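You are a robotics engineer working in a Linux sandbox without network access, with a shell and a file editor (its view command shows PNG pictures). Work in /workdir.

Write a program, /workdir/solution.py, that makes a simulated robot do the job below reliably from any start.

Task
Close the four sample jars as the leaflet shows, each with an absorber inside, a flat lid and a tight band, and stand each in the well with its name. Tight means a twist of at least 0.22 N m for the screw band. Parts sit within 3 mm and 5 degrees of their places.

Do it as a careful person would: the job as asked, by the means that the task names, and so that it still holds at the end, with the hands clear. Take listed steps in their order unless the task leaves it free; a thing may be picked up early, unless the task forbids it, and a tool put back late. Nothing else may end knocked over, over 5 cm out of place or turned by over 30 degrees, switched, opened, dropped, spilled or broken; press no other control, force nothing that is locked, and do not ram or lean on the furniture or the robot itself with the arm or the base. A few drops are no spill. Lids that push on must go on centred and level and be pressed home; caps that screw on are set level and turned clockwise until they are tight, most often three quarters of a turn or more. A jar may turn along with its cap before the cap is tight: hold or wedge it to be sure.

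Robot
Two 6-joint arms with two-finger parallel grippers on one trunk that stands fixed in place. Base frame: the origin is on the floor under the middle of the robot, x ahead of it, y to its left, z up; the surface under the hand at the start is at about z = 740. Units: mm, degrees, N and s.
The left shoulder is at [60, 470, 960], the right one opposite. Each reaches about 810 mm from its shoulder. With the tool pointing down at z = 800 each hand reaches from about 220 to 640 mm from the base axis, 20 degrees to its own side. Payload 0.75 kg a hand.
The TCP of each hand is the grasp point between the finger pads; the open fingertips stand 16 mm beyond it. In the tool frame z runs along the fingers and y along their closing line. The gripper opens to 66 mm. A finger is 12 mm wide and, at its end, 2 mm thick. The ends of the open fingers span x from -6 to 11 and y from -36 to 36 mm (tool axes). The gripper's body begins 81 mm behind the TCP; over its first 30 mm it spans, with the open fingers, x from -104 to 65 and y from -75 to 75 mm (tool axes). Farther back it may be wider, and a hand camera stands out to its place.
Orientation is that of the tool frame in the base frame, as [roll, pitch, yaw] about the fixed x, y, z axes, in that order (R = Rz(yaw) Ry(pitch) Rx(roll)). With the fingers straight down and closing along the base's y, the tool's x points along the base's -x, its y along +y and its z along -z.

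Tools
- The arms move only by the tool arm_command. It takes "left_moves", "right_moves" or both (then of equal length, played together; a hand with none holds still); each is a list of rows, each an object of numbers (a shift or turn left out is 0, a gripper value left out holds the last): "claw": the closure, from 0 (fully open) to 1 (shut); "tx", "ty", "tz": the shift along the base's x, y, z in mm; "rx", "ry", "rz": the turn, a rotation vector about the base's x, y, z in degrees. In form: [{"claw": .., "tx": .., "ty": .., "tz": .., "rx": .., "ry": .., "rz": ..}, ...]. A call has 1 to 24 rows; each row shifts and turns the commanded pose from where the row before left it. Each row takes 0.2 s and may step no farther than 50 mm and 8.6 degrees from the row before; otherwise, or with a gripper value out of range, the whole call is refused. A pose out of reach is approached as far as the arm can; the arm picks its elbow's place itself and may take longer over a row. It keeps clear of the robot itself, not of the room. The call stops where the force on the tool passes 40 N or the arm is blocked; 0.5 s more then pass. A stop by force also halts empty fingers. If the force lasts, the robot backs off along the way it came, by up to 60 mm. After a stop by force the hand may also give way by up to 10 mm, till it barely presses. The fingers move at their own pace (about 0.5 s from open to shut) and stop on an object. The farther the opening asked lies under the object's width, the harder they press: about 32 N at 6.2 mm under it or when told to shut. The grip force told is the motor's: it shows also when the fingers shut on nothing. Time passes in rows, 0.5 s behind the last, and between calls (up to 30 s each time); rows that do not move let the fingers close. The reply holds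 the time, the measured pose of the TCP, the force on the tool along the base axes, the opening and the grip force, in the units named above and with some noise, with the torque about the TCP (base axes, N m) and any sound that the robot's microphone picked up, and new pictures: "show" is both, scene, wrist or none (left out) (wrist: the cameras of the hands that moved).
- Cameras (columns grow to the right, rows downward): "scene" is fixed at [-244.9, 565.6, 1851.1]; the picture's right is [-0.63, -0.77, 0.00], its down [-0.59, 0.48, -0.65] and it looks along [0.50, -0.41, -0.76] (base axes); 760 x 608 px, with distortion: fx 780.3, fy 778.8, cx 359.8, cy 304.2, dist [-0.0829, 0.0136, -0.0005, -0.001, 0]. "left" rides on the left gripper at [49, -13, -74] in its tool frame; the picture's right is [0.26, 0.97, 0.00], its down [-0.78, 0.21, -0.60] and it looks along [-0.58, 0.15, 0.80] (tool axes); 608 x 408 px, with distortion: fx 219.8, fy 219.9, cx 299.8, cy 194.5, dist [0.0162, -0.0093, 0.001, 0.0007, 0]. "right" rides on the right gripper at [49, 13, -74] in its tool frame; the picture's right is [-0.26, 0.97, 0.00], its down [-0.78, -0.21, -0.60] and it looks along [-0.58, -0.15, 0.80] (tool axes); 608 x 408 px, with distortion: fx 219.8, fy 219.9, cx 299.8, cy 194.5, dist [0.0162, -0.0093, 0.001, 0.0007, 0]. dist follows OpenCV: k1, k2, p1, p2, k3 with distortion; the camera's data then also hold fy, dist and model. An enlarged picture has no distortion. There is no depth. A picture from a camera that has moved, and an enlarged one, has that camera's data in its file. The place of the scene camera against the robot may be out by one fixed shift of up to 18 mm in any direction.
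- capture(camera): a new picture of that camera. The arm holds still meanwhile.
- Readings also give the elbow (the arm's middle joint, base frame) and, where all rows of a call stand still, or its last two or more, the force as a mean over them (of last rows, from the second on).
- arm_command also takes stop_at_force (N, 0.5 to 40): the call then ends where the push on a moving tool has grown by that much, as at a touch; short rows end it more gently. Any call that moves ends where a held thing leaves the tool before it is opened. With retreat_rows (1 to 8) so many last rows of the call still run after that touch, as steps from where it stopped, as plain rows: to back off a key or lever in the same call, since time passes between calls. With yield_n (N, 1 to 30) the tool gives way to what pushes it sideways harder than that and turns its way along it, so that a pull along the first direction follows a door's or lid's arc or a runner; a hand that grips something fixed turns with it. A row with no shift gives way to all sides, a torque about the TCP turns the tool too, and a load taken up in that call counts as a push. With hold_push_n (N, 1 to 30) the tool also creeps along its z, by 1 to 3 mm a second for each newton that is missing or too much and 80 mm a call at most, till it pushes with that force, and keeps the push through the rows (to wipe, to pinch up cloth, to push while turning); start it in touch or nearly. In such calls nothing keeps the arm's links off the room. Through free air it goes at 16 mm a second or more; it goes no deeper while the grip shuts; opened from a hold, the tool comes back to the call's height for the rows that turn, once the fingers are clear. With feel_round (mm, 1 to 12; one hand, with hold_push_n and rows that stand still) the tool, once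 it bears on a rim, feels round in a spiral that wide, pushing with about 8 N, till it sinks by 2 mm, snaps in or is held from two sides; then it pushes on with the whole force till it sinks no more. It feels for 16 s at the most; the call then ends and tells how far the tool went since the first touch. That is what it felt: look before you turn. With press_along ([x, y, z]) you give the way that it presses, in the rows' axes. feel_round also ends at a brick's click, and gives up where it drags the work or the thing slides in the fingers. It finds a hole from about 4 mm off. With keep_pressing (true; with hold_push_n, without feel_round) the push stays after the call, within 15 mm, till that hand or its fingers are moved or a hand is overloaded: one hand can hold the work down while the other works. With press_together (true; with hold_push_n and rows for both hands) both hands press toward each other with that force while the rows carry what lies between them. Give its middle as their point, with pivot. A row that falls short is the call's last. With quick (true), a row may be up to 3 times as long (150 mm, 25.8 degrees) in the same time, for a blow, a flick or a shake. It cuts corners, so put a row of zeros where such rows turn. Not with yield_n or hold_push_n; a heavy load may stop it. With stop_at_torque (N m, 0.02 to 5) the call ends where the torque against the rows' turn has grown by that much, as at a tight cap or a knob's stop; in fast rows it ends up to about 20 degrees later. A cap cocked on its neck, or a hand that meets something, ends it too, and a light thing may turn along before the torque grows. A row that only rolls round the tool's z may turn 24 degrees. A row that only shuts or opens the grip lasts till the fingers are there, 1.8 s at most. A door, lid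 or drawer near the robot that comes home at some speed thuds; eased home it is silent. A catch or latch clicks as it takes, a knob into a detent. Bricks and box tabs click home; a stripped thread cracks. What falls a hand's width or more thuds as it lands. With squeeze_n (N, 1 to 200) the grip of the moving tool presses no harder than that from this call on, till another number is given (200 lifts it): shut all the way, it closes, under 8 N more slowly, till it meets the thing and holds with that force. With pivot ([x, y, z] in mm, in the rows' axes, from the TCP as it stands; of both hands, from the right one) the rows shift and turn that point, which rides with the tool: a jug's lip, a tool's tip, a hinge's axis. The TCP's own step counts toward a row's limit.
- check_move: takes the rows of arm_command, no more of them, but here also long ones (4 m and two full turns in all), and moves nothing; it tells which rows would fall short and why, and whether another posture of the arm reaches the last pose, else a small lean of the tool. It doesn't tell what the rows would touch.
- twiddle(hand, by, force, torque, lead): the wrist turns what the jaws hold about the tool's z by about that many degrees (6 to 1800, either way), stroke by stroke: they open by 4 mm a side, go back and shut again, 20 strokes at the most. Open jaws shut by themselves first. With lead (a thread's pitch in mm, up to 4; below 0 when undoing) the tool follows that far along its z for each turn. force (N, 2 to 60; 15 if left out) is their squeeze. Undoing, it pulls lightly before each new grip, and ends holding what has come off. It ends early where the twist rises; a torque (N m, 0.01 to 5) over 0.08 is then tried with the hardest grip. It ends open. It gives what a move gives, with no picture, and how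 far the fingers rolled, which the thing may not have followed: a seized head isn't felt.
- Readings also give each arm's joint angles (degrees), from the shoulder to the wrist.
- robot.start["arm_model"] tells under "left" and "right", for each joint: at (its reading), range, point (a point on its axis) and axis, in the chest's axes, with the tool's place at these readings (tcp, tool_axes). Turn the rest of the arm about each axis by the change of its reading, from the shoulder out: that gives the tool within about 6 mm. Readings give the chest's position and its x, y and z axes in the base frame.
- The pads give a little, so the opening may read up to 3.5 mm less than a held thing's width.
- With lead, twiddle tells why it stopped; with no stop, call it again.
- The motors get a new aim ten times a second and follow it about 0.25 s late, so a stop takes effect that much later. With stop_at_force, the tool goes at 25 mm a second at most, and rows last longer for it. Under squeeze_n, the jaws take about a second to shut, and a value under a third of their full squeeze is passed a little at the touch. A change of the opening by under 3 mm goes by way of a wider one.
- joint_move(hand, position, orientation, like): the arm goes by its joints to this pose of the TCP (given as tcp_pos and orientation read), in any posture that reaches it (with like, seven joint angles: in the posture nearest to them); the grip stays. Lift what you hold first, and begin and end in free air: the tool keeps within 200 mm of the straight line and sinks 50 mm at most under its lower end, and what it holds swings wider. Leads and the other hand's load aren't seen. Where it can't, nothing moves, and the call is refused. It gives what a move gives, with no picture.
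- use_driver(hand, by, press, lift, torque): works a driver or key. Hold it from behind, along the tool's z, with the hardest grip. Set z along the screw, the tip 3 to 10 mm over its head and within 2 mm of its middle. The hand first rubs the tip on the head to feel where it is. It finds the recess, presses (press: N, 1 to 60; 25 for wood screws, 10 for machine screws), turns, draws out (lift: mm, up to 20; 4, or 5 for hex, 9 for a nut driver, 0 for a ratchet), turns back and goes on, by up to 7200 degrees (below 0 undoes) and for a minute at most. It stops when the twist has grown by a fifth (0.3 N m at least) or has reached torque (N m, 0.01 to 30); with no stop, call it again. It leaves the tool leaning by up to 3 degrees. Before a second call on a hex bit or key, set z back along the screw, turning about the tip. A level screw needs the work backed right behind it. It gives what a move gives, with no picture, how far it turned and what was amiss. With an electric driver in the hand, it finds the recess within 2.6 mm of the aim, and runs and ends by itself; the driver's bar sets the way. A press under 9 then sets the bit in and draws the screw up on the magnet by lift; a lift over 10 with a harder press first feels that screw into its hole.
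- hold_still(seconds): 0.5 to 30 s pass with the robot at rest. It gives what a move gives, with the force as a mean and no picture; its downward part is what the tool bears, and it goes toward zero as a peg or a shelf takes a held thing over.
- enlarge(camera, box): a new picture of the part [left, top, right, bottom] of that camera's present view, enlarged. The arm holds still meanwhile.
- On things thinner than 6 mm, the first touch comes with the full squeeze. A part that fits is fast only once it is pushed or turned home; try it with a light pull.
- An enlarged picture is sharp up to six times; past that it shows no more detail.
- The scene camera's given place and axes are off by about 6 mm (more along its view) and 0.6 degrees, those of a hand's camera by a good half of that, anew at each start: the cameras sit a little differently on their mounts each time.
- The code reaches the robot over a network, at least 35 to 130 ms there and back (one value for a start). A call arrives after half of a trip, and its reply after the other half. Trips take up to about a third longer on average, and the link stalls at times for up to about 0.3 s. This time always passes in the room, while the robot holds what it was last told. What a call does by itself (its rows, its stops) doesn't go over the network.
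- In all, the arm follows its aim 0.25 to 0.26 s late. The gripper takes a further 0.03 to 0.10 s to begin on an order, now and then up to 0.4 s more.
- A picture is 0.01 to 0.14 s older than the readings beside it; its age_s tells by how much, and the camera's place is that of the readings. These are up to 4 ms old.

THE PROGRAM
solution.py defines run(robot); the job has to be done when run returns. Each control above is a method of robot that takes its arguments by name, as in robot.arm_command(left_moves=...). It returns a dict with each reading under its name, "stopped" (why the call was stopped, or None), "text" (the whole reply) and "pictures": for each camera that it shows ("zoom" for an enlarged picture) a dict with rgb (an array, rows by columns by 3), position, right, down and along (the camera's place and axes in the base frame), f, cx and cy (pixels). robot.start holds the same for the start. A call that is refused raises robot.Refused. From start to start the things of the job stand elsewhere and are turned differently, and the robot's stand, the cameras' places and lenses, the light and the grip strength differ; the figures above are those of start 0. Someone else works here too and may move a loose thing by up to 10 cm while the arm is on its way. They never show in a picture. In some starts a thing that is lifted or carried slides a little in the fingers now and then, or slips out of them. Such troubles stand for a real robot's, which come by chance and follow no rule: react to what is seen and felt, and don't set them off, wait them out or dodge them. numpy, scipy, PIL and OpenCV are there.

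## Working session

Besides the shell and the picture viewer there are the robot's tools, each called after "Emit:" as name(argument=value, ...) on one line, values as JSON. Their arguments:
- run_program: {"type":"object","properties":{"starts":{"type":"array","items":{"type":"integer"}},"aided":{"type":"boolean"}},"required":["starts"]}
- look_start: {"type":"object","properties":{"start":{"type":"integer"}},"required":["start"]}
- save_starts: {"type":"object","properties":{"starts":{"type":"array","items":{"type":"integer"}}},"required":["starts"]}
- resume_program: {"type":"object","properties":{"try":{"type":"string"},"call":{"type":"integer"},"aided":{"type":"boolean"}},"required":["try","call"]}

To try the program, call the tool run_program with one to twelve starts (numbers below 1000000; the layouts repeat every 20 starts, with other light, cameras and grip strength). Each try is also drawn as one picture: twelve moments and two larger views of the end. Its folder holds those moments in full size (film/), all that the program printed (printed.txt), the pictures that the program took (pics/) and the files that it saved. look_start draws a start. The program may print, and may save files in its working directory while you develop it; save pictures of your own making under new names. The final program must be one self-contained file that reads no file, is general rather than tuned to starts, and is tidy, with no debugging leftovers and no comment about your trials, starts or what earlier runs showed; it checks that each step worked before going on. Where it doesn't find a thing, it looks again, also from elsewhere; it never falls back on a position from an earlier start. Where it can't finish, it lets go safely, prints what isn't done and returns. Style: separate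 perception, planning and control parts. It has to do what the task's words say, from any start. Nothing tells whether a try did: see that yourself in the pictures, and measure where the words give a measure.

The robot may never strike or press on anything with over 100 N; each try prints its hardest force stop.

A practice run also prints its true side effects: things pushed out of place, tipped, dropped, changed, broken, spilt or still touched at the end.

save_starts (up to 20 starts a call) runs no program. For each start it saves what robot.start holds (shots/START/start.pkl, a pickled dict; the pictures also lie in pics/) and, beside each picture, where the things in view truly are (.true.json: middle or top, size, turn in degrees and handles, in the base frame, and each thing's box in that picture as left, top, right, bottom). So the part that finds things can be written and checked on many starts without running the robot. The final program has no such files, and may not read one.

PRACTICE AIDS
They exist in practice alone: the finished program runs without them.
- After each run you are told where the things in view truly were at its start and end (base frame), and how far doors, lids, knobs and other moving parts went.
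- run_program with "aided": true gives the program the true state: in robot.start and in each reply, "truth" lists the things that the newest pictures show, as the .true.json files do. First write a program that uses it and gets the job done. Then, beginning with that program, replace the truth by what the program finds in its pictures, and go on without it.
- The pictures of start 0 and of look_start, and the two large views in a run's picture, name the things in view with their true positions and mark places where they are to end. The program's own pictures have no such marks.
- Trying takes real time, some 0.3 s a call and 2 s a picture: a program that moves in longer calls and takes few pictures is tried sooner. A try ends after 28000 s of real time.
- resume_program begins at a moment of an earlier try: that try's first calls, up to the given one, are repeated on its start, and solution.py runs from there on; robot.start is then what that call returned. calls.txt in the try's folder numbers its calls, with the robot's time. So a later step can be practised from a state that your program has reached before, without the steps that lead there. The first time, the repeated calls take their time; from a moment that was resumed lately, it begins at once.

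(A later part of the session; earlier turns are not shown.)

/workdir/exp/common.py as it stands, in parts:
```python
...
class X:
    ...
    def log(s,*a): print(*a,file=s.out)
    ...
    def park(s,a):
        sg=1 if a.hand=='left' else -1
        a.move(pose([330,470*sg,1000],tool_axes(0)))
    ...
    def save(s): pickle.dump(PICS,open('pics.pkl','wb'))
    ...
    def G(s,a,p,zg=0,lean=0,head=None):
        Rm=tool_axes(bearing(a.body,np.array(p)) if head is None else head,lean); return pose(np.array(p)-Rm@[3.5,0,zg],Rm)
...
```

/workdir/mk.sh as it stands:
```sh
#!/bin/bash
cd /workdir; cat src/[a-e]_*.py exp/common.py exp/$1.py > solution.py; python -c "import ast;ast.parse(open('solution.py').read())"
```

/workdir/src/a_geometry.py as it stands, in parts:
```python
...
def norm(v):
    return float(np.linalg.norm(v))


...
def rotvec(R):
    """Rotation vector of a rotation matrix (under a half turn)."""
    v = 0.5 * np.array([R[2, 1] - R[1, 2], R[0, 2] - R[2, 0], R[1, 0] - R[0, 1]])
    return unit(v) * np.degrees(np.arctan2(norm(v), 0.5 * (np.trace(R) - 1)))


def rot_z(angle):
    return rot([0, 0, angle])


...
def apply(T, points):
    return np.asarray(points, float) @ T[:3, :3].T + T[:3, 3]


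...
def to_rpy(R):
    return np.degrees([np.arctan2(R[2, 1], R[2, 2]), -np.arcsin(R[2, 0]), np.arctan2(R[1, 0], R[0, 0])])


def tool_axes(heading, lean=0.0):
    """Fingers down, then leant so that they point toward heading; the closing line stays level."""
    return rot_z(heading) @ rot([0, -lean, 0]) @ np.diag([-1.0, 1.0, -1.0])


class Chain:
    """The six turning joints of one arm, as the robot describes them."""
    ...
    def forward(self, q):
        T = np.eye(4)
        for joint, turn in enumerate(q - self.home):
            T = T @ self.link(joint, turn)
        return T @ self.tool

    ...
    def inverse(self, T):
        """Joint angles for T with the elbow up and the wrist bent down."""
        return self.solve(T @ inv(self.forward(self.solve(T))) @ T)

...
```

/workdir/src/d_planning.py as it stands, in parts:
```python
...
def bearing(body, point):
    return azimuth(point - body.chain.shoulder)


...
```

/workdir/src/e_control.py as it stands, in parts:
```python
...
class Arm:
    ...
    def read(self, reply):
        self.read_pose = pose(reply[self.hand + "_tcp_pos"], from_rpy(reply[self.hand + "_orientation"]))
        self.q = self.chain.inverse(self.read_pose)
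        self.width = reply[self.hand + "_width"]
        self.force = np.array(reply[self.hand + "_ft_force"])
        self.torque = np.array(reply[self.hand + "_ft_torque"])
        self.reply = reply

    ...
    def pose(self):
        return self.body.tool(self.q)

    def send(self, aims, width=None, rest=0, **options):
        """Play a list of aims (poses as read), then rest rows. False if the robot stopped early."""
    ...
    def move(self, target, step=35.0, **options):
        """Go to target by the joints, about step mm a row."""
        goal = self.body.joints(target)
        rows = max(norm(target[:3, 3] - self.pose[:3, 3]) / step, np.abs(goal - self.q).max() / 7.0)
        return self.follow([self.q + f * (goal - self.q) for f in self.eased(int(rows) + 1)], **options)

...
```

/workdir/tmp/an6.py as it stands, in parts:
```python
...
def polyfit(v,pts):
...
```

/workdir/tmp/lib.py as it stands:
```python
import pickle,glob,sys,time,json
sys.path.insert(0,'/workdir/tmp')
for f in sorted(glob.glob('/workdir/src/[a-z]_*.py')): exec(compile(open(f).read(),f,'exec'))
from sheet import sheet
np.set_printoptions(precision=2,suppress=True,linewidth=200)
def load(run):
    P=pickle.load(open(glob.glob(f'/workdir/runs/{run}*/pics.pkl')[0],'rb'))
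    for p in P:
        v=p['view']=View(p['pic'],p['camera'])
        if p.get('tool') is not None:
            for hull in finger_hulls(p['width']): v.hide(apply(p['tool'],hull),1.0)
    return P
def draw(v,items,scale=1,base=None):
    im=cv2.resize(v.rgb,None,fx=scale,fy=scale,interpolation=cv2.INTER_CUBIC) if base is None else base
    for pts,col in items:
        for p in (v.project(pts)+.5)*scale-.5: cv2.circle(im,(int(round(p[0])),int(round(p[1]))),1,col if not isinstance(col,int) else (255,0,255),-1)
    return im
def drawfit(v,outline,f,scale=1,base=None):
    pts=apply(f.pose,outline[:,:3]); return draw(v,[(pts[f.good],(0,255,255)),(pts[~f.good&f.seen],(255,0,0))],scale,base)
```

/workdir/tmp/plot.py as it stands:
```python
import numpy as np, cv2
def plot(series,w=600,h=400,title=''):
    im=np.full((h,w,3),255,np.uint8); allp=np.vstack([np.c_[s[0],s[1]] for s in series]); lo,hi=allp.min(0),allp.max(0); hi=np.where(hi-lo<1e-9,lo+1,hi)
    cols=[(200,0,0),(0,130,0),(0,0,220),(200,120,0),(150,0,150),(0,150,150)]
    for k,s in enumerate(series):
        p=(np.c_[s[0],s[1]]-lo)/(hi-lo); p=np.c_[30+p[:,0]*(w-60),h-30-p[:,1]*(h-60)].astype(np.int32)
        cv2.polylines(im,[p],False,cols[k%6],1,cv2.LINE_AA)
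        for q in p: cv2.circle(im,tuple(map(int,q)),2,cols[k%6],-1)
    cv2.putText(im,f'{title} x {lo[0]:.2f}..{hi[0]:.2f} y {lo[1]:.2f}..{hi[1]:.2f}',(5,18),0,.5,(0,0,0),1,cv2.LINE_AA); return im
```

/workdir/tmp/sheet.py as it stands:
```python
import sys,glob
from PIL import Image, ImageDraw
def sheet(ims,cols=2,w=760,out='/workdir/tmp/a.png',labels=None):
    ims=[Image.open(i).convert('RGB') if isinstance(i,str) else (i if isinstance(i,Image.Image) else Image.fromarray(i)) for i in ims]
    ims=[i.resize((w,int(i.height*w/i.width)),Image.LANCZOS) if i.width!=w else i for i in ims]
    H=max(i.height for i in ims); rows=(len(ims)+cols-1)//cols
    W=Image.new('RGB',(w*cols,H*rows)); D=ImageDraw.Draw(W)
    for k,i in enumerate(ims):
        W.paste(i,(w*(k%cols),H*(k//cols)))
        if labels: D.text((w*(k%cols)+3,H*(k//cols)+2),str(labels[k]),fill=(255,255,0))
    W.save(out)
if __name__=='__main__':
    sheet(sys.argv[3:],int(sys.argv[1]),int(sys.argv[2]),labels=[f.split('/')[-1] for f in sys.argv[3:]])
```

```bash
cd /workdir && d=$(ls -d runs/* | tail -1); head -50 $d/o.txt; grep -A1 '^\[\[' $d/o.txt
```

```text
left 467 move [0.83 0.02 1.6 ] [ 0.17 -0.33  0.21 -0.42 -0.48  0.38]
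left 467 d1 [-2.45  1.1  -0.1 ] [ 0.12 -0.37  0.65 -0.65 -0.17  0.36]
left 467 d2 [-1.3  -0.02 -2.  ] [ 0.13  0.06  0.32 -0.33 -0.18  0.26]
left 467 d3 [-2.26  0.59 -1.  ] [ 0.1  -0.24  0.64 -0.45 -0.29  0.19]
left 467 trim0 [ 1.15  0.86 -0.9 ] [ 0.15 -0.26  0.66 -0.68 -1.29  0.46]
left 467 trim1 [ 0.25 -0.23 -0.6 ] [ 0.25 -0.32  0.69 -0.57 -1.06  0.9 ]
left 467 trim2 [ 0.25 -0.23 -0.6 ] [ 0.25 -0.32  0.69 -0.57 -1.06  0.9 ]
left 467 wait [ 0.61 -0.04  0.1 ] [ 0.22 -0.32  0.54 -0.57 -0.91  0.88]
left 467 d4 [-0.28 -0.99  0.1 ] [ 0.21 -0.12  0.18 -0.23 -0.16  0.5 ]
left 467 up [-0.51 -1.33  2.1 ] [ 0.16 -0.27  0.03  0.    0.15 -0.14]
left 404 move [ 2.01 -0.41  6.4 ] [ 0.11 -0.44 -0.67 -0.11  0.51  0.28]
left 404 d1 [-1.84 -0.74 -0.3 ] [ 0.11 -0.05  0.14 -0.    0.31 -0.16]
left 404 d2 [1.12 0.21 0.9 ] [ 0.07  0.15 -0.44 -0.23  0.39  0.42]
left 404 d3 [ 0.15 -0.07 -0.5 ] [ 0.06 -0.03  0.17 -0.12 -0.34  0.06]
left 404 trim0 [ 0.15 -0.07 -0.5 ] [ 0.06 -0.03  0.17 -0.12 -0.34  0.06]
left 404 trim1 [ 0.15 -0.07 -0.5 ] [ 0.06 -0.03  0.17 -0.12 -0.34  0.06]
left 404 trim2 [ 0.15 -0.07 -0.5 ] [ 0.06 -0.03  0.17 -0.12 -0.34  0.06]
left 404 wait [-0.01  0.08 -0.  ] [ 0.09 -0.06  0.09 -0.24 -0.14  0.05]
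left 404 d4 [-0.82 -0.88 -0.2 ] [ 0.12 -0.05  0.13  0.    0.02  0.46]
left 404 up [1.97 0.22 1.4 ] [ 0.12  0.13 -0.47 -0.32  0.14  0.07]
left 628 move [-0.52  1.87 -0.9 ] [-0.18 -0.11  0.36  0.04 -0.13 -0.51]
left 628 d1 [ -3.01  -0.19 -16.2 ] [ 0.03  0.76  1.44 -0.05 -0.97 -0.18]
left 628 d2 [-2.08  0.85 -9.6 ] [-0.    0.34  1.09 -0.26 -0.8   0.25]
left 628 d3 [-1.5   0.61 -5.8 ] [ 0.01  0.33  0.39 -0.24 -0.2  -0.22]
left 628 trim0 [-0.6  -0.19 -7.2 ] [ 0.03  0.26  0.87 -0.05 -1.   -0.18]
left 628 trim1 [-0.17  0.76 -9.5 ] [ 0.07  0.3   1.27 -0.47 -1.64 -0.07]
left 628 trim2 [-0.46 -0.18 -9.5 ] [ 0.07  0.31  1.23 -0.2  -1.51  0.02]
left 628 wait [-0.31 -0.31 -9.3 ] [ 0.09  0.35  1.11 -0.2  -1.44  0.04]
left 628 d4 [-2.16 -0.28 -2.7 ] [ 0.05  0.08  0.25 -0.09  0.29 -0.05]
left 628 up [-2.65 -0.38 -9.2 ] [ 0.09  0.19  1.21 -0.16 -0.27  0.27]
left 582 move [-0.41 -0.55  0.8 ] [-0.02  0.07 -0.3   0.22  0.34 -0.46]
left 582 d1 [-0.03 -0.23 -2.1 ] [ 0.09  0.46 -0.49 -0.2   0.34  0.13]
left 582 d2 [-0.24 -1.2  -2.7 ] [ 0.05  0.    0.51  0.21 -0.5  -0.35]
left 582 d3 [-0.58  1.16 -1.1 ] [-0.01 -0.03  0.26 -0.3  -0.12 -0.14]
left 582 trim0 [-0.78 -0.88 -4.7 ] [ 0.05  0.17  0.57  0.11 -0.53 -0.23]
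left 582 trim1 [-0.79  0.04 -4.3 ] [ 0.03 -0.1   1.01 -0.09 -0.9  -0.43]
left 582 trim2 [-2.18  0.41 -6.7 ] [ 0.02  0.    1.27 -0.19 -0.86 -0.41]
left 582 wait [-1.86  0.04 -5.8 ] [ 0.06 -0.04  1.19 -0.19 -0.84 -0.38]
left 582 d4 [-1.33 -0.56  0.6 ] [-0.02 -0.11  0.09  0.21  0.33 -0.32]
left 582 up [-0.78  1.24  4.7 ] [ 0.01 -0.26 -0.4  -0.4   0.57 -0.1 ]
left 634 move [-0.17 -0.17 -1.4 ] [-0.02 -0.2   0.65  0.13 -0.46 -0.12]
left 634 d1 [-0.87  0.68 -3.  ] [-0.01  0.08  0.36 -0.19 -0.15 -0.01]
left 634 d2 [ 0.52 -0.39  1.1 ] [ 0.06  0.26 -0.73 -0.07  0.56 -0.09]
left 634 d3 [-0.14  0.11 -4.2 ] [ 0.02  0.35  0.09 -0.11 -0.25  0.38]
left 634 trim0 [-0.14  0.11 -4.2 ] [ 0.02  0.35  0.09 -0.11 -0.25  0.38]
left 634 trim1 [-0.14  0.11 -4.2 ] [ 0.02  0.35  0.09 -0.11 -0.25  0.38]
left 634 trim2 [-0.14  0.11 -4.2 ] [ 0.02  0.35  0.09 -0.11 -0.25  0.38]
left 634 wait [-0.52 -0.07 -4.5 ] [ 0.06  0.35  0.14 -0.2  -0.2   0.36]
left 634 d4 [ 0.58 -0.47  1.7 ] [ 0.06 -0.01 -0.3  -0.07  0.19 -0.07]
left 634 up [ 0.02 -0.41 -3.  ] [ 0.08  0.2   0.15 -0.13 -0.16  0.13]
[[-0.32 -1.8  -0.99 -0.3   0.36 -0.92]
 [-0.09  0.77 -0.77  1.27  0.34  0.18]]
--
[[ 0.3  -1.51 -1.77 -1.56 -0.49  0.19]
 [ 0.58  0.82 -0.22 -0.52  0.33  1.41]]
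```

```bash
cd /workdir && cat > exp/e12.py <<'E'
def run(robot):
    x=X(robot); a=x.arms['right']; x.park(x.arms['left'])
    a.move(x.G(a,(450,-200,880),0,0))
    def seq(tag,rows,n):
        x.log('==',tag)
        for k in range(n):
            r=robot.arm_command(right_moves=rows); x.log(r['t'],r['right_tcp_pos'],r['right_orientation'],r['right_joint angles'])
    seq('zero',[{'tx':0.0}],8)
    seq('rz .04',[{'rz':0.04}],24)
    seq('rz .5',[{'rz':0.5}],8)
    seq('zero',[{'tx':0.0}],4)
    seq('tz -.3',[{'tz':-0.3}],24)
    seq('rz +-5',[{'rz':-5},{'rz':5}],8)
    seq('tz +-20',[{'tz':20},{'tz':20},{'tz':-20},{'tz':-20}],8)
E
./mk.sh e12
```

```text
(no output)
```

Emit:
run_program(starts=[5])

```text
start 5: the program ran to its end; ended at 76 s after 86 calls; force stops 0; side effects: none; picture: runs/015_start5/film.png
truly, at the start (base frame, mm): jar holder middle [536.0, 60.0, 753.0], turned -82.0 degrees; tomato jar middle [324.0, 123.0, 769.0], turned 172.0 degrees; flat lid middle [486.0, -136.0, 766.0], turned -90.0 degrees; spinach jar middle [399.0, 238.0, 769.0], turned 176.0 degrees; small absorber sachet middle [581.0, 386.0, 760.0], turned -100.0 degrees; flat lid middle [575.0, -136.0, 766.0], turned -90.0 degrees; pumpkin jar middle [655.0, 409.0, 769.0], turned -81.0 degrees; small absorber sachet middle [571.0, 331.0, 760.0], turned -100.0 degrees; flat lid middle [575.0, -225.0, 766.0], turned -90.0 degrees; beet jar middle [365.0, 442.0, 784.0], turned 47.0 degrees; small absorber sachet middle [561.0, 276.0, 760.0], turned -100.0 degrees; flat lid middle [575.0, -314.0, 766.0], turned -90.0 degrees; screw band middle [394.0, -409.0, 747.0], turned -101.0 degrees; screw band middle [342.0, -16.0, 747.0], turned 148.0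 degrees; screw band middle [309.0, -214.0, 747.0], turned -8.0 degrees; screw band middle [399.0, -114.0, 762.0], turned 42.0 degrees
truly, at the end (base frame, mm): jar holder middle [536.0, 60.0, 753.0], turned -82.0 degrees; tomato jar middle [324.0, 123.0, 769.0], turned 172.0 degrees; small absorber sachet middle [590.0, 441.0, 760.0], turned -100.0 degrees; flat lid middle [486.0, -136.0, 766.0], turned -90.0 degrees; spinach jar middle [399.0, 238.0, 769.0], turned 176.0 degrees; flat lid middle [575.0, -136.0, 766.0], turned -90.0 degrees; pumpkin jar middle [655.0, 409.0, 769.0], turned -81.0 degrees; small absorber sachet middle [571.0, 331.0, 760.0], turned -100.0 degrees; flat lid middle [575.0, -225.0, 766.0], turned -90.0 degrees; beet jar middle [365.0, 442.0, 784.0], turned 47.0 degrees; small absorber sachet middle [561.0, 276.0, 760.0], turned -100.0 degrees; flat lid middle [575.0, -314.0, 766.0], turned -90.0 degrees; screw band middle [394.0, -409.0, 747.0], turned -101.0 degrees; screw band middle [342.0, -16.0, 747.0], turned 148.0 degrees; screw band middle [309.0, -214.0, 747.0], turned -8.0 degrees; screw band middle [399.0, -114.0, 762.0], turned 42.0 degrees
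```

```bash
cd /workdir && d=$(ls -d runs/* | tail -1); cat $d/o.txt
```

```text
== zero
6.7 [452.1, -198.5, 880.8] [179.3, 0.0, -145.2] [34.4, 29.3, 0.0, 82.7, 0.7, 68.1, -0.8]
7.4 [452.1, -198.5, 881.0] [179.3, 0.0, -145.1] [34.4, 29.3, 0.0, 82.7, 0.7, 68.1, -0.8]
8.2 [452.1, -198.4, 881.1] [179.3, 0.1, -145.1] [34.4, 29.3, 0.0, 82.6, 0.7, 68.1, -0.8]
8.9 [452.2, -198.3, 881.2] [179.3, 0.1, -145.1] [34.4, 29.2, 0.0, 82.6, 0.7, 68.1, -0.8]
9.7 [452.4, -198.2, 881.2] [179.3, 0.1, -145.1] [34.4, 29.2, 0.0, 82.6, 0.7, 68.1, -0.8]
10.4 [452.5, -198.2, 881.3] [179.3, 0.1, -145.1] [34.4, 29.2, 0.0, 82.6, 0.7, 68.1, -0.8]
11.2 [452.5, -198.1, 881.4] [179.3, 0.1, -145.1] [34.4, 29.2, 0.0, 82.6, 0.7, 68.1, -0.8]
11.9 [452.5, -198.1, 881.5] [179.3, 0.1, -145.1] [34.4, 29.2, 0.0, 82.6, 0.7, 68.1, -0.8]
== rz .04
12.7 [452.6, -198.1, 881.6] [179.3, 0.1, -145.1] [34.4, 29.2, 0.0, 82.6, 0.7, 68.1, -0.7]
13.4 [452.6, -198.0, 881.7] [179.3, 0.2, -145.1] [34.4, 29.2, 0.0, 82.6, 0.7, 68.1, -0.7]
14.2 [452.4, -198.2, 881.8] [179.3, 0.2, -145.1] [34.4, 29.2, 0.0, 82.6, 0.7, 68.1, -0.7]
14.9 [452.4, -198.2, 881.9] [179.3, 0.2, -145.1] [34.4, 29.2, 0.0, 82.6, 0.7, 68.1, -0.7]
15.7 [452.3, -198.0, 882.0] [179.3, 0.2, -145.2] [34.4, 29.2, 0.0, 82.6, 0.8, 68.1, -0.7]
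16.4 [452.3, -198.0, 882.0] [179.3, 0.2, -145.1] [34.4, 29.2, 0.0, 82.6, 0.8, 68.1, -0.8]
17.2 [452.3, -198.0, 882.0] [179.3, 0.2, -145.1] [34.4, 29.2, 0.0, 82.6, 0.8, 68.1, -0.8]
17.9 [452.3, -198.1, 882.0] [179.3, 0.2, -145.1] [34.4, 29.1, 0.0, 82.6, 0.8, 68.1, -0.8]
18.7 [452.3, -198.1, 882.1] [179.3, 0.2, -145.2] [34.4, 29.1, 0.0, 82.6, 0.8, 68.1, -0.8]
19.4 [452.3, -198.1, 882.1] [179.3, 0.2, -145.2] [34.4, 29.1, 0.0, 82.6, 0.8, 68.1, -0.8]
20.2 [452.3, -198.2, 882.1] [179.3, 0.2, -145.2] [34.4, 29.1, 0.0, 82.7, 0.8, 68.0, -0.8]
20.9 [452.3, -198.2, 882.1] [179.2, 0.2, -145.2] [34.4, 29.1, 0.0, 82.7, 0.8, 68.0, -0.8]
21.7 [452.3, -198.2, 882.2] [179.2, 0.3, -145.2] [34.4, 29.1, 0.0, 82.7, 0.8, 68.0, -0.8]
22.4 [452.2, -198.1, 882.2] [179.2, 0.3, -144.7] [34.4, 29.1, 0.0, 82.7, 0.9, 68.0, -1.3]
23.2 [452.2, -198.1, 882.2] [179.2, 0.3, -144.7] [34.4, 29.1, 0.0, 82.7, 0.9, 68.0, -1.3]
23.9 [452.2, -198.2, 882.2] [179.2, 0.3, -144.7] [34.4, 29.1, 0.0, 82.7, 0.9, 68.0, -1.3]
24.7 [452.3, -198.2, 882.3] [179.2, 0.3, -144.7] [34.4, 29.1, 0.0, 82.7, 0.9, 68.0, -1.3]
25.4 [452.3, -198.3, 882.3] [179.2, 0.3, -144.7] [34.4, 29.1, 0.0, 82.7, 0.9, 68.0, -1.3]
26.2 [452.3, -198.3, 882.3] [179.1, 0.3, -144.7] [34.4, 29.0, 0.0, 82.7, 0.9, 68.0, -1.3]
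26.9 [452.2, -198.3, 882.5] [179.1, 0.3, -144.7] [34.4, 29.0, 0.0, 82.7, 0.9, 68.0, -1.3]
27.7 [452.2, -198.3, 882.5] [179.1, 0.3, -144.7] [34.4, 29.0, 0.0, 82.8, 0.9, 68.0, -1.3]
28.4 [452.2, -198.3, 882.5] [179.1, 0.3, -144.7] [34.4, 29.0, 0.0, 82.8, 0.9, 68.0, -1.3]
29.2 [452.1, -198.3, 882.5] [179.1, 0.3, -144.7] [34.4, 29.0, 0.0, 82.8, 0.9, 67.9, -1.3]
29.9 [452.1, -198.3, 882.6] [179.1, 0.3, -144.7] [34.4, 29.0, 0.0, 82.8, 0.9, 67.9, -1.3]
== rz .5
30.7 [451.5, -198.6, 882.7] [179.0, 0.1, -144.0] [34.4, 29.0, 0.0, 82.8, 1.0, 68.2, -2.0]
31.5 [451.9, -199.0, 882.8] [179.2, 0.2, -143.6] [34.4, 29.0, 0.0, 82.7, 0.8, 68.2, -2.4]
32.3 [451.7, -198.5, 882.9] [179.0, 0.2, -142.9] [34.4, 29.0, 0.0, 82.7, 1.0, 68.2, -3.1]
33.0 [451.6, -198.2, 883.0] [178.9, 0.3, -142.4] [34.3, 29.0, 0.0, 82.7, 1.1, 68.1, -3.7]
33.8 [452.2, -198.6, 883.1] [179.2, 0.2, -142.2] [34.3, 29.0, 0.0, 82.7, 0.9, 68.2, -3.8]
34.5 [452.1, -198.2, 883.2] [179.1, 0.3, -141.5] [34.3, 29.0, 0.0, 82.7, 1.0, 68.1, -4.6]
35.3 [452.1, -198.1, 883.3] [179.1, 0.3, -141.1] [34.3, 29.0, 0.0, 82.7, 1.0, 68.1, -5.0]
36.0 [451.9, -198.2, 883.4] [179.0, 0.3, -140.7] [34.3, 29.0, 0.0, 82.7, 1.0, 68.2, -5.4]
== zero
36.8 [451.9, -198.1, 883.6] [179.0, 0.3, -140.7] [34.3, 29.0, 0.0, 82.6, 1.0, 68.3, -5.4]
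37.5 [451.9, -198.1, 883.7] [179.0, 0.3, -140.7] [34.3, 29.0, 0.0, 82.6, 1.1, 68.3, -5.4]
38.3 [452.0, -198.0, 883.8] [179.0, 0.3, -140.7] [34.3, 29.0, 0.0, 82.6, 1.1, 68.3, -5.4]
39.0 [452.1, -198.0, 883.9] [179.0, 0.3, -140.7] [34.3, 29.0, 0.0, 82.6, 1.1, 68.3, -5.4]
== tz -.3
39.8 [452.1, -197.9, 884.0] [179.0, 0.3, -140.7] [34.3, 29.0, 0.0, 82.6, 1.1, 68.3, -5.4]
40.5 [452.2, -197.9, 884.1] [179.0, 0.3, -140.7] [34.3, 29.0, 0.0, 82.5, 1.1, 68.3, -5.4]
41.3 [452.2, -197.9, 884.2] [179.0, 0.3, -140.7] [34.3, 29.0, 0.0, 82.5, 1.1, 68.3, -5.4]
42.0 [452.2, -197.8, 884.2] [179.0, 0.4, -140.6] [34.3, 28.9, 0.0, 82.5, 1.1, 68.3, -5.5]
42.8 [452.3, -197.9, 884.4] [179.0, 0.4, -140.6] [34.3, 29.0, 0.0, 82.5, 1.1, 68.3, -5.5]
43.5 [452.4, -197.9, 884.4] [179.0, 0.4, -140.6] [34.3, 29.0, 0.0, 82.5, 1.1, 68.3, -5.5]
44.3 [452.4, -197.9, 884.4] [179.0, 0.4, -140.6] [34.3, 29.0, 0.0, 82.5, 1.1, 68.3, -5.5]
45.0 [452.5, -197.9, 884.4] [179.0, 0.4, -140.7] [34.3, 29.0, 0.0, 82.5, 1.1, 68.3, -5.5]
45.8 [452.5, -197.9, 884.4] [179.0, 0.4, -140.7] [34.3, 29.0, 0.0, 82.5, 1.1, 68.3, -5.5]
46.5 [452.6, -197.9, 884.5] [179.0, 0.4, -140.6] [34.3, 29.0, 0.0, 82.5, 1.1, 68.3, -5.5]
47.3 [452.7, -197.9, 884.5] [179.0, 0.4, -140.6] [34.3, 29.0, 0.0, 82.5, 1.1, 68.3, -5.5]
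48.0 [453.0, -197.7, 884.2] [179.0, 0.6, -140.6] [34.3, 29.0, 0.0, 82.5, 1.1, 68.1, -5.5]
48.8 [453.0, -197.8, 884.1] [179.0, 0.6, -140.6] [34.3, 29.0, 0.0, 82.5, 1.1, 68.1, -5.5]
49.5 [453.0, -197.8, 884.0] [179.0, 0.6, -140.6] [34.3, 29.0, 0.0, 82.5, 1.1, 68.1, -5.5]
50.3 [452.9, -197.8, 883.9] [179.0, 0.6, -140.6] [34.3, 29.0, 0.0, 82.6, 1.1, 68.1, -5.5]
51.0 [452.9, -197.8, 883.8] [179.0, 0.6, -140.6] [34.3, 29.0, 0.0, 82.6, 1.1, 68.0, -5.5]
51.8 [453.3, -197.6, 883.7] [179.0, 0.7, -140.6] [34.3, 29.0, 0.0, 82.6, 1.1, 67.9, -5.5]
52.5 [453.2, -197.4, 883.7] [179.0, 0.7, -140.6] [34.3, 29.0, 0.0, 82.6, 1.1, 67.9, -5.5]
53.3 [453.2, -197.4, 883.6] [179.0, 0.7, -140.6] [34.3, 29.0, 0.0, 82.6, 1.1, 67.9, -5.5]
54.0 [453.2, -197.4, 883.5] [179.0, 0.7, -140.6] [34.3, 29.0, 0.0, 82.6, 1.1, 67.9, -5.5]
54.8 [453.5, -197.2, 883.5] [179.0, 0.8, -140.6] [34.3, 29.0, 0.0, 82.6, 1.1, 67.7, -5.5]
55.5 [453.4, -197.2, 883.3] [179.0, 0.8, -140.6] [34.3, 29.0, 0.0, 82.6, 1.1, 67.7, -5.5]
56.3 [453.4, -197.3, 883.2] [179.0, 0.8, -140.6] [34.3, 29.0, 0.0, 82.7, 1.1, 67.7, -5.5]
57.0 [453.5, -197.4, 882.8] [179.0, 0.8, -140.6] [34.3, 29.0, 0.0, 82.7, 1.1, 67.6, -5.5]
== rz +-5
58.1 [453.6, -197.2, 882.5] [179.0, 0.9, -140.4] [34.3, 29.0, 0.0, 82.8, 1.1, 67.4, -5.8]
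59.0 [453.9, -197.1, 882.0] [179.0, 1.0, -140.6] [34.3, 29.0, 0.0, 82.8, 1.2, 67.3, -5.6]
60.0 [453.4, -198.1, 881.0] [179.2, 0.8, -140.9] [34.3, 29.0, 0.0, 83.1, 0.9, 67.2, -5.2]
60.9 [453.4, -198.2, 880.9] [179.2, 0.8, -140.5] [34.3, 29.0, 0.0, 83.1, 0.9, 67.2, -5.6]
62.0 [453.8, -197.5, 880.7] [179.2, 1.1, -140.5] [34.3, 29.0, 0.0, 83.1, 1.0, 66.9, -5.6]
62.9 [453.7, -197.5, 880.6] [179.1, 1.1, -140.5] [34.3, 29.0, 0.0, 83.1, 1.0, 66.9, -5.7]
63.9 [453.5, -197.4, 880.5] [179.1, 1.0, -140.5] [34.3, 29.0, 0.0, 83.1, 1.1, 66.9, -5.7]
64.8 [453.4, -197.4, 880.4] [179.1, 1.0, -140.4] [34.3, 29.0, 0.0, 83.1, 1.1, 66.9, -5.8]
== tz +-20
66.2 [453.9, -197.0, 887.7] [179.1, 1.4, -140.2] [34.3, 28.4, 0.0, 82.8, 1.1, 67.5, -6.0]
67.5 [454.4, -196.9, 887.4] [179.1, 1.4, -140.2] [34.3, 28.5, 0.0, 82.6, 1.1, 67.6, -6.0]
68.9 [455.5, -196.0, 887.8] [179.1, 1.4, -140.2] [34.3, 28.7, 0.0, 82.1, 1.1, 67.8, -6.0]
70.2 [454.0, -197.1, 886.3] [179.1, 1.4, -140.3] [34.3, 28.5, 0.0, 82.8, 1.1, 67.4, -6.0]
71.6 [454.4, -196.7, 887.1] [179.1, 1.4, -140.2] [34.3, 28.5, 0.0, 82.7, 1.1, 67.5, -6.0]
72.9 [454.9, -196.7, 887.4] [179.1, 1.4, -140.2] [34.2, 28.5, 0.0, 82.6, 1.1, 67.6, -6.0]
74.3 [453.8, -198.1, 884.7] [179.1, 1.4, -140.2] [34.2, 28.5, 0.0, 83.2, 1.1, 67.0, -6.1]
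75.6 [454.6, -197.6, 886.7] [179.1, 1.4, -140.2] [34.2, 28.4, 0.0, 82.9, 1.1, 67.4, -6.1]
```

```bash
cd /workdir && cat > exp/e13.py <<'E'
def run(robot):
    x=X(robot); a=x.arms['right']; x.park(x.arms['left'])
    P=np.array((480,-170,880.)); a.move(x.G(a,P,0,0)); Rb=rot_z(-bearing(a.body,P))
    def seq(tag,rows,n=10,**k):
        E=[]
        for i in range(n+1):
            r=robot.arm_command(right_moves=rows,**k); a.read(r); E.append(np.r_[Rb@a.read_pose[:3,3],Rb@rotvec(a.read_pose[:3,:3]@a.aim[:3,:3].T),a.q,r['t']])
        E=np.array(E); x.log(tag,'dt',np.diff(E[:,-1]).mean().round(2),'sd pos',E[1:,:3].std(0),'rot',E[1:,3:6].std(0),'q',E[1:,6:12].std(0),'| mean',E[1:,:3].mean(0)-Rb@a.aim[:3,3],E[1:,3:6].mean(0))
        x.log('     z',E[1:,2]-E[1:,2].mean(),'\n     r',E[1:,0]-E[1:,0].mean())
    def Z(*v): return [{'tz':float(u)} for u in v]
    def D(d,*v): d=Rb.T@d; return [dict(tx=u*d[0],ty=u*d[1],tz=u*d[2]) for u in v]
    seq('base',Z(20,20,-20,-20))
    seq('rest',Z(20,20,-20,-20,0,0,0))
    seq('tiny',Z(20,20,-20,-20,-.01,.01,-.01,.01))
    seq('eased',Z(20,20,-20,-10,-5,-3,-1,-.5,-.3,-.2))
    seq('slow.5',Z(20,20,-20,-12,*[-.5]*16))
    seq('slow2',Z(20,20,*[-2]*20))
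    seq('slow4',Z(20,20,*[-4]*10))
    seq('radial',D([1,0,0],-10,0,5,5))
    seq('tang',D([0,1,0],-10,0,5,5))
    seq('stopf',Z(20,20,-20,-20),stop_at_force=38)
    seq('quick',Z(20,20,-20,-20),quick=True)
E
./mk.sh e13
```

```text
(no output)
```

Emit:
run_program(starts=[5])

```text
start 5: the program ran to its end; ended at 317 s after 123 calls; force stops 0; side effects: none; picture: runs/016_start5/film.png
truly, at the start (base frame, mm): jar holder middle [536.0, 60.0, 753.0], turned -82.0 degrees; tomato jar middle [324.0, 123.0, 769.0], turned 172.0 degrees; flat lid middle [486.0, -136.0, 766.0], turned -90.0 degrees; spinach jar middle [399.0, 238.0, 769.0], turned 176.0 degrees; small absorber sachet middle [581.0, 386.0, 760.0], turned -100.0 degrees; flat lid middle [575.0, -136.0, 766.0], turned -90.0 degrees; pumpkin jar middle [655.0, 409.0, 769.0], turned -81.0 degrees; small absorber sachet middle [571.0, 331.0, 760.0], turned -100.0 degrees; flat lid middle [575.0, -225.0, 766.0], turned -90.0 degrees; beet jar middle [365.0, 442.0, 784.0], turned 47.0 degrees; small absorber sachet middle [561.0, 276.0, 760.0], turned -100.0 degrees; flat lid middle [575.0, -314.0, 766.0], turned -90.0 degrees; screw band middle [394.0, -409.0, 747.0], turned -101.0 degrees; screw band middle [342.0, -16.0, 747.0], turned 148.0 degrees; screw band middle [309.0, -214.0, 747.0], turned -8.0 degrees; screw band middle [399.0, -114.0, 762.0], turned 42.0 degrees
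truly, at the end (base frame, mm): jar holder middle [536.0, 60.0, 753.0], turned -82.0 degrees; tomato jar middle [324.0, 123.0, 769.0], turned 172.0 degrees; small absorber sachet middle [590.0, 441.0, 760.0], turned -100.0 degrees; flat lid middle [486.0, -136.0, 766.0], turned -90.0 degrees; spinach jar middle [399.0, 238.0, 769.0], turned 176.0 degrees; flat lid middle [575.0, -136.0, 766.0], turned -90.0 degrees; pumpkin jar middle [655.0, 409.0, 769.0], turned -81.0 degrees; small absorber sachet middle [571.0, 331.0, 760.0], turned -100.0 degrees; flat lid middle [575.0, -225.0, 766.0], turned -90.0 degrees; beet jar middle [365.0, 442.0, 784.0], turned 47.0 degrees; small absorber sachet middle [561.0, 276.0, 760.0], turned -100.0 degrees; flat lid middle [575.0, -314.0, 766.0], turned -90.0 degrees; screw band middle [394.0, -409.0, 747.0], turned -101.0 degrees; screw band middle [342.0, -16.0, 747.0], turned 148.0 degrees; screw band middle [309.0, -214.0, 747.0], turned -8.0 degrees; screw band middle [399.0, -114.0, 762.0], turned 42.0 degrees
```

```bash
cd /workdir && d=$(ls -d runs/* | tail -1); cat $d/o.txt
```

```text
base dt 1.35 sd pos [0.69 0.3  1.73] rot [0.09 0.18 0.08] q [0.06 0.18 0.25 0.09 0.18 0.02] | mean [-2.36 -0.4  -0.95] [ 0.77  0.51 -0.19]
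     z [-0.53 -1.73 -0.93 -1.83 -1.53 -1.03  2.47  2.07  0.07  2.97] 
     r [ 0.89 -0.72  0.19 -0.46 -0.1  -1.02  1.08  0.33 -0.73  0.55]
rest dt 1.95 sd pos [0.37 0.14 0.65] rot [0.   0.08 0.  ] q [0.02 0.05 0.09 0.   0.09 0.02] | mean [-1.95 -0.42  0.16] [ 0.7   0.26 -0.13]
     z [ 0.36 -0.04  1.16  0.66  0.46  0.06 -1.04 -0.34 -0.54 -0.74] 
     r [-0.12 -0.02  0.48 -0.04  0.16 -0.14 -0.86 -0.02  0.57 -0.02]
tiny dt 2.15 sd pos [0.85 0.1  1.48] rot [0.   0.16 0.  ] q [0.01 0.07 0.27 0.   0.16 0.01] | mean [-2.39 -0.2  -0.47] [ 0.7   0.28 -0.13]
     z [-0.01 -1.31 -0.91  0.89 -2.71 -1.41  0.19  1.89  1.79  1.59] 
     r [ 0.91 -0.2  -0.42  0.46 -1.62 -1.22 -0.22  0.86  0.5   0.94]
eased dt 2.55 sd pos [0.33 0.18 0.61] rot [0.   0.06 0.03] q [0.02 0.03 0.12 0.   0.09 0.04] | mean [-2.18 -0.12  0.21] [ 0.7   0.25 -0.12]
     z [ 0.11  0.31 -0.29 -0.09 -1.19  0.81  0.81 -0.29  0.51 -0.69] 
     r [ 0.15  0.21 -0.07  0.15 -0.67  0.05  0.49 -0.35  0.32 -0.28]
slow.5 dt 4.55 sd pos [0.2  0.25 0.36] rot [0.   0.07 0.  ] q [0.03 0.03 0.06 0.   0.09 0.03] | mean [-2.29 -0.59 -0.33] [ 0.8   0.3  -0.13]
     z [ 0.15  0.05 -0.05 -0.65  0.55  0.45  0.15 -0.05 -0.05 -0.55] 
     r [ 0.22  0.22 -0.05 -0.05  0.21  0.13 -0.01 -0.41 -0.08 -0.18]
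slow2 dt 4.97 sd pos [0.62 0.1  1.  ] rot [0.   0.11 0.  ] q [0.01 0.05 0.19 0.   0.09 0.01] | mean [-2.02 -0.56  2.28] [ 0.8  -0.01 -0.13]
     z [ 0.94 -1.46 -0.26 -0.36  0.44  1.14  1.34 -0.46 -1.76  0.44] 
     r [ 0.86 -0.92 -0.22 -0.3   0.06  0.42  1.    0.09 -0.97 -0.  ]
slow4 dt 2.95 sd pos [0.38 0.15 0.44] rot [0.   0.08 0.03] q [0.02 0.05 0.12 0.   0.08 0.03] | mean [-1.77 -0.51  2.06] [ 0.8   0.02 -0.12]
     z [ 0.16  0.66  0.26 -0.44  0.16 -0.64  0.56  0.06 -0.64 -0.14] 
     r [-0.39  0.85  0.17 -0.11  0.   -0.22  0.25  0.26 -0.5  -0.3 ]
radial dt 1.35 sd pos [0.37 0.12 0.72] rot [0.   0.05 0.  ] q [0.01 0.02 0.15 0.   0.12 0.01] | mean [-4.18 -0.56 -2.03] [ 0.8   0.36 -0.13]
     z [ 1.15 -1.15  0.45  0.45 -0.65 -0.15 -0.85 -0.25  0.95  0.05] 
     r [ 0.58 -0.59  0.27  0.07 -0.15 -0.07 -0.51 -0.15  0.51  0.02]
tang dt 1.35 sd pos [0.52 0.37 0.09] rot [0. 0. 0.] q [0.04 0.12 0.19 0.   0.08 0.04] | mean [-1.85 -2.03 -0.48] [ 0.8   0.25 -0.03]
     z [ 0.1  0.1  0.1  0.1  0.  -0.1 -0.1 -0.1  0.  -0.1] 
     r [-0.84 -0.69 -0.59  0.04  0.04  0.03  0.17  0.56  0.67  0.61]
stopf dt 3.75 sd pos [0.65 0.48 1.21] rot [0.   0.13 0.04] q [0.05 0.05 0.2  0.   0.12 0.05] | mean [-0.68  0.16  2.27] [ 0.8   0.13 -0.05]
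     z [-1.05 -0.65 -2.85  0.85  0.55  1.75  0.15  0.45  0.05  0.75] 
     r [-0.   -0.25 -1.66  0.03  0.14  1.11  0.01  0.31 -0.01  0.31]
quick dt 1.35 sd pos [0.83 0.12 1.31] rot [0.   0.14 0.  ] q [0.01 0.04 0.28 0.   0.15 0.01] | mean [-0.87 -0.1   1.98] [ 0.8   0.19 -0.03]
     z [-0.26  1.94  0.34  1.64  0.34  0.24 -1.46 -2.86  0.04  0.04] 
     r [-0.44  1.24  0.12  1.06  0.67 -0.   -0.97 -1.63 -0.02 -0.02]
```

```bash
cd /workdir && cat > exp/e14.py <<'E'
def run(robot):
    x=X(robot); rng=np.random.default_rng(0); rec=[]
    for h,sg in(('left',1),('right',-1)):
        a=x.arms[h]; T=pose([330,470*sg,1000],tool_axes(0)); a.read(robot.joint_move(hand=h,position=T[:3,3].tolist(),orientation=to_rpy(T[:3,:3]).tolist(),like=[0,0,0,90,0,90,0])); a.aim=T
    for h,sg in(('left',1),('right',-1)):
        a=x.arms[h]
        for i in range(16):
            az=-sg*rng.uniform(10,55); d=rng.uniform(300,660); lean=max(0,np.degrees(np.arcsin(np.clip((d-570)/200,-1,1))))
            T=pose(a.chain.shoulder+rot_z(az)@[d,0,-70],tool_axes(az+(rng.uniform(-90,90) if not lean else 0),lean)); a.move(T,learn=False); q=a.chain.inverse(T)
            way=rng.choice([-1,1],6)
            for w in(way,-way):
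                big=np.array([1,3,2.5,2.5,2.5,2.5])
                a.send([a.chain.forward(q-w*big*f) for f in [1,1,1,.8,.6,.45,.3,.2,.12,.06,.02,0]],rest=1); rec.append(np.r_[sg,w,q,q-a.q])
        x.park(a)
    np.save('rec.npy',np.array(rec))
E
./mk.sh e14
```

```text
(no output)
```

Emit:
run_program(starts=[5,1])

```text
start 5: the program ran to its end; ended at 346 s after 105 calls; force stops 0; side effects: none; picture: runs/017_start5/film.png
truly, at the start (base frame, mm): jar holder middle [536.0, 60.0, 753.0], turned -82.0 degrees; tomato jar middle [324.0, 123.0, 769.0], turned 172.0 degrees; flat lid middle [486.0, -136.0, 766.0], turned -90.0 degrees; spinach jar middle [399.0, 238.0, 769.0], turned 176.0 degrees; small absorber sachet middle [581.0, 386.0, 760.0], turned -100.0 degrees; flat lid middle [575.0, -136.0, 766.0], turned -90.0 degrees; pumpkin jar middle [655.0, 409.0, 769.0], turned -81.0 degrees; small absorber sachet middle [571.0, 331.0, 760.0], turned -100.0 degrees; flat lid middle [575.0, -225.0, 766.0], turned -90.0 degrees; beet jar middle [365.0, 442.0, 784.0], turned 47.0 degrees; small absorber sachet middle [561.0, 276.0, 760.0], turned -100.0 degrees; flat lid middle [575.0, -314.0, 766.0], turned -90.0 degrees; screw band middle [394.0, -409.0, 747.0], turned -101.0 degrees; screw band middle [342.0, -16.0, 747.0], turned 148.0 degrees; screw band middle [309.0, -214.0, 747.0], turned -8.0 degrees; screw band middle [399.0, -114.0, 762.0], turned 42.0 degrees
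truly, at the end (base frame, mm): jar holder middle [536.0, 60.0, 753.0], turned -82.0 degrees; tomato jar middle [324.0, 123.0, 769.0], turned 172.0 degrees; small absorber sachet middle [590.0, 441.0, 760.0], turned -100.0 degrees; flat lid middle [486.0, -136.0, 766.0], turned -90.0 degrees; spinach jar middle [399.0, 238.0, 769.0], turned 176.0 degrees; small absorber sachet middle [581.0, 386.0, 760.0], turned -100.0 degrees; flat lid middle [575.0, -136.0, 766.0], turned -90.0 degrees; pumpkin jar middle [655.0, 409.0, 769.0], turned -81.0 degrees; small absorber sachet middle [571.0, 331.0, 760.0], turned -100.0 degrees; flat lid middle [575.0, -225.0, 766.0], turned -90.0 degrees; beet jar middle [365.0, 442.0, 784.0], turned 47.0 degrees; small absorber sachet middle [561.0, 276.0, 760.0], turned -100.0 degrees; flat lid middle [575.0, -314.0, 766.0], turned -90.0 degrees; screw band middle [394.0, -409.0, 747.0], turned -101.0 degrees; screw band middle [342.0, -16.0, 747.0], turned 148.0 degrees; screw band middle [309.0, -214.0, 747.0], turned -8.0 degrees

start 1: the program ran to its end; ended at 345 s after 105 calls; force stops 0; side effects: none; picture: runs/017_start1/film.png
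truly, at the start (base frame, mm): jar holder middle [411.0, 80.0, 753.0], turned 70.0 degrees; tomato jar middle [601.0, 176.0, 769.0], turned 54.0 degrees; small absorber sachet middle [592.0, 474.0, 760.0], turned -86.0 degrees; flat lid middle [514.0, -170.0, 766.0], turned -88.0 degrees; spinach jar middle [422.0, 321.0, 784.0], turned -116.0 degrees; small absorber sachet middle [596.0, 418.0, 760.0], turned -86.0 degrees; flat lid middle [603.0, -166.0, 766.0], turned -88.0 degrees; small absorber sachet middle [600.0, 362.0, 760.0], turned -86.0 degrees; flat lid middle [606.0, -255.0, 766.0], turned -88.0 degrees; beet jar middle [474.0, 520.0, 778.0], turned 27.0 degrees; small absorber sachet middle [604.0, 306.0, 760.0], turned -86.0 degrees; flat lid middle [610.0, -344.0, 766.0], turned -88.0 degrees; screw band middle [536.0, -300.0, 762.0], turned 95.0 degrees; screw band middle [595.0, -425.0, 747.0], turned 131.0 degrees; screw band middle [389.0, -173.0, 762.0], turned -165.0 degrees; screw band middle [309.0, -337.0, 747.0], turned 83.0 degrees
truly, at the end (base frame, mm): jar holder middle [411.0, 80.0, 753.0], turned 70.0 degrees; tomato jar middle [601.0, 176.0, 769.0], turned 54.0 degrees; small absorber sachet middle [592.0, 474.0, 760.0], turned -86.0 degrees; flat lid middle [514.0, -170.0, 766.0], turned -88.0 degrees; spinach jar middle [422.0, 321.0, 784.0], turned -116.0 degrees; small absorber sachet middle [596.0, 418.0, 760.0], turned -86.0 degrees; flat lid middle [603.0, -166.0, 766.0], turned -88.0 degrees; pumpkin jar middle [315.0, 340.0, 769.0], turned -98.0 degrees; small absorber sachet middle [600.0, 362.0, 760.0], turned -86.0 degrees; flat lid middle [606.0, -255.0, 766.0], turned -88.0 degrees; beet jar middle [474.0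, 520.0, 778.0], turned 27.0 degrees; flat lid middle [610.0, -344.0, 766.0], turned -88.0 degrees; screw band middle [536.0, -300.0, 762.0], turned 95.0 degrees; screw band middle [595.0, -425.0, 747.0], turned 131.0 degrees; screw band middle [389.0, -173.0, 762.0], turned -165.0 degrees; screw band middle [309.0, -337.0, 747.0], turned 83.0 degrees
```

```bash
cd /workdir/tmp && python - <<'E'
from lib import *
from plot import plot
fs=sorted(glob.glob('/workdir/runs/*/rec.npy'))[-2:]
st=pickle.load(open('/workdir/shots/3/start.pkl','rb')); ch={1:Chain(st,'left'),-1:Chain(st,'right')}
ims=[]
for j in range(6):
    S=[]
    for f in fs:
        r=np.load(f)
        for sg in(1,-1):
            k=r[r[:,0]==sg]; w=k[:,1+j]; lag=k[:,13+j]; q=k[:,7:13]
            reach=np.array([norm((apply(ch[sg].forward(u),ch[sg].wrist_in_tool)-ch[sg].shoulder)[:2]) for u in q]); X=(reach-500)/100
            o=''
            for d in(-1,1):
                m=w==d; c=np.polyfit(X[m],lag[m],1); o+=f'  dir{d:+d}: {c[1]:.2f} {c[0]:+.2f}/100mm sd {np.std(lag[m]-np.polyval(c,X[m])):.2f}'
            print('q',j+1,f[-15:-8],sg,o)
E
```

```text
q 1 _start1 1   dir-1: -0.07 -0.02/100mm sd 0.06  dir+1: 0.21 +0.01/100mm sd 0.06
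q 1 _start1 -1   dir-1: -0.14 +0.05/100mm sd 0.08  dir+1: 0.13 +0.01/100mm sd 0.08
q 1 _start5 1   dir-1: -0.05 +0.01/100mm sd 0.09  dir+1: 0.19 +0.01/100mm sd 0.10
q 1 _start5 -1   dir-1: -0.18 +0.05/100mm sd 0.08  dir+1: 0.06 +0.03/100mm sd 0.08
q 2 _start1 1   dir-1: -2.65 -0.39/100mm sd 0.14  dir+1: -0.18 -0.06/100mm sd 0.16
q 2 _start1 -1   dir-1: -2.57 -0.41/100mm sd 0.15  dir+1: -0.13 -0.12/100mm sd 0.13
q 2 _start5 1   dir-1: -2.69 -0.48/100mm sd 0.11  dir+1: -0.36 -0.24/100mm sd 0.15
q 2 _start5 -1   dir-1: -2.59 -0.45/100mm sd 0.13  dir+1: -0.19 -0.12/100mm sd 0.13
q 3 _start1 1   dir-1: -1.06 -0.15/100mm sd 0.25  dir+1: -0.40 -0.21/100mm sd 0.31
q 3 _start1 -1   dir-1: -0.81 +0.02/100mm sd 0.21  dir+1: -0.47 -0.30/100mm sd 0.27
q 3 _start5 1   dir-1: -0.59 +0.04/100mm sd 0.20  dir+1: 0.01 -0.02/100mm sd 0.23
q 3 _start5 -1   dir-1: -0.73 -0.07/100mm sd 0.23  dir+1: -0.25 -0.24/100mm sd 0.33
q 4 _start1 1   dir-1: -0.15 -0.00/100mm sd 0.12  dir+1: 0.12 -0.03/100mm sd 0.18
q 4 _start1 -1   dir-1: -0.20 -0.04/100mm sd 0.16  dir+1: 0.13 -0.05/100mm sd 0.14
q 4 _start5 1   dir-1: -0.20 -0.05/100mm sd 0.15  dir+1: 0.07 -0.01/100mm sd 0.15
q 4 _start5 -1   dir-1: -0.09 +0.04/100mm sd 0.16  dir+1: 0.23 +0.03/100mm sd 0.12
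q 5 _start1 1   dir-1: 0.04 +0.09/100mm sd 0.22  dir+1: 0.45 -0.05/100mm sd 0.19
q 5 _start1 -1   dir-1: 0.04 -0.02/100mm sd 0.20  dir+1: 0.37 +0.04/100mm sd 0.27
q 5 _start5 1   dir-1: -0.32 -0.03/100mm sd 0.22  dir+1: 0.08 -0.13/100mm sd 0.20
q 5 _start5 -1   dir-1: -0.07 -0.02/100mm sd 0.25  dir+1: 0.20 +0.10/100mm sd 0.18
q 6 _start1 1   dir-1: 0.01 -0.01/100mm sd 0.20  dir+1: 0.36 +0.08/100mm sd 0.17
q 6 _start1 -1   dir-1: -0.18 +0.02/100mm sd 0.16  dir+1: 0.35 +0.04/100mm sd 0.19
q 6 _start5 1   dir-1: -0.29 -0.01/100mm sd 0.18  dir+1: 0.18 +0.08/100mm sd 0.19
q 6 _start5 -1   dir-1: -0.33 -0.01/100mm sd 0.18  dir+1: 0.20 -0.03/100mm sd 0.17
```

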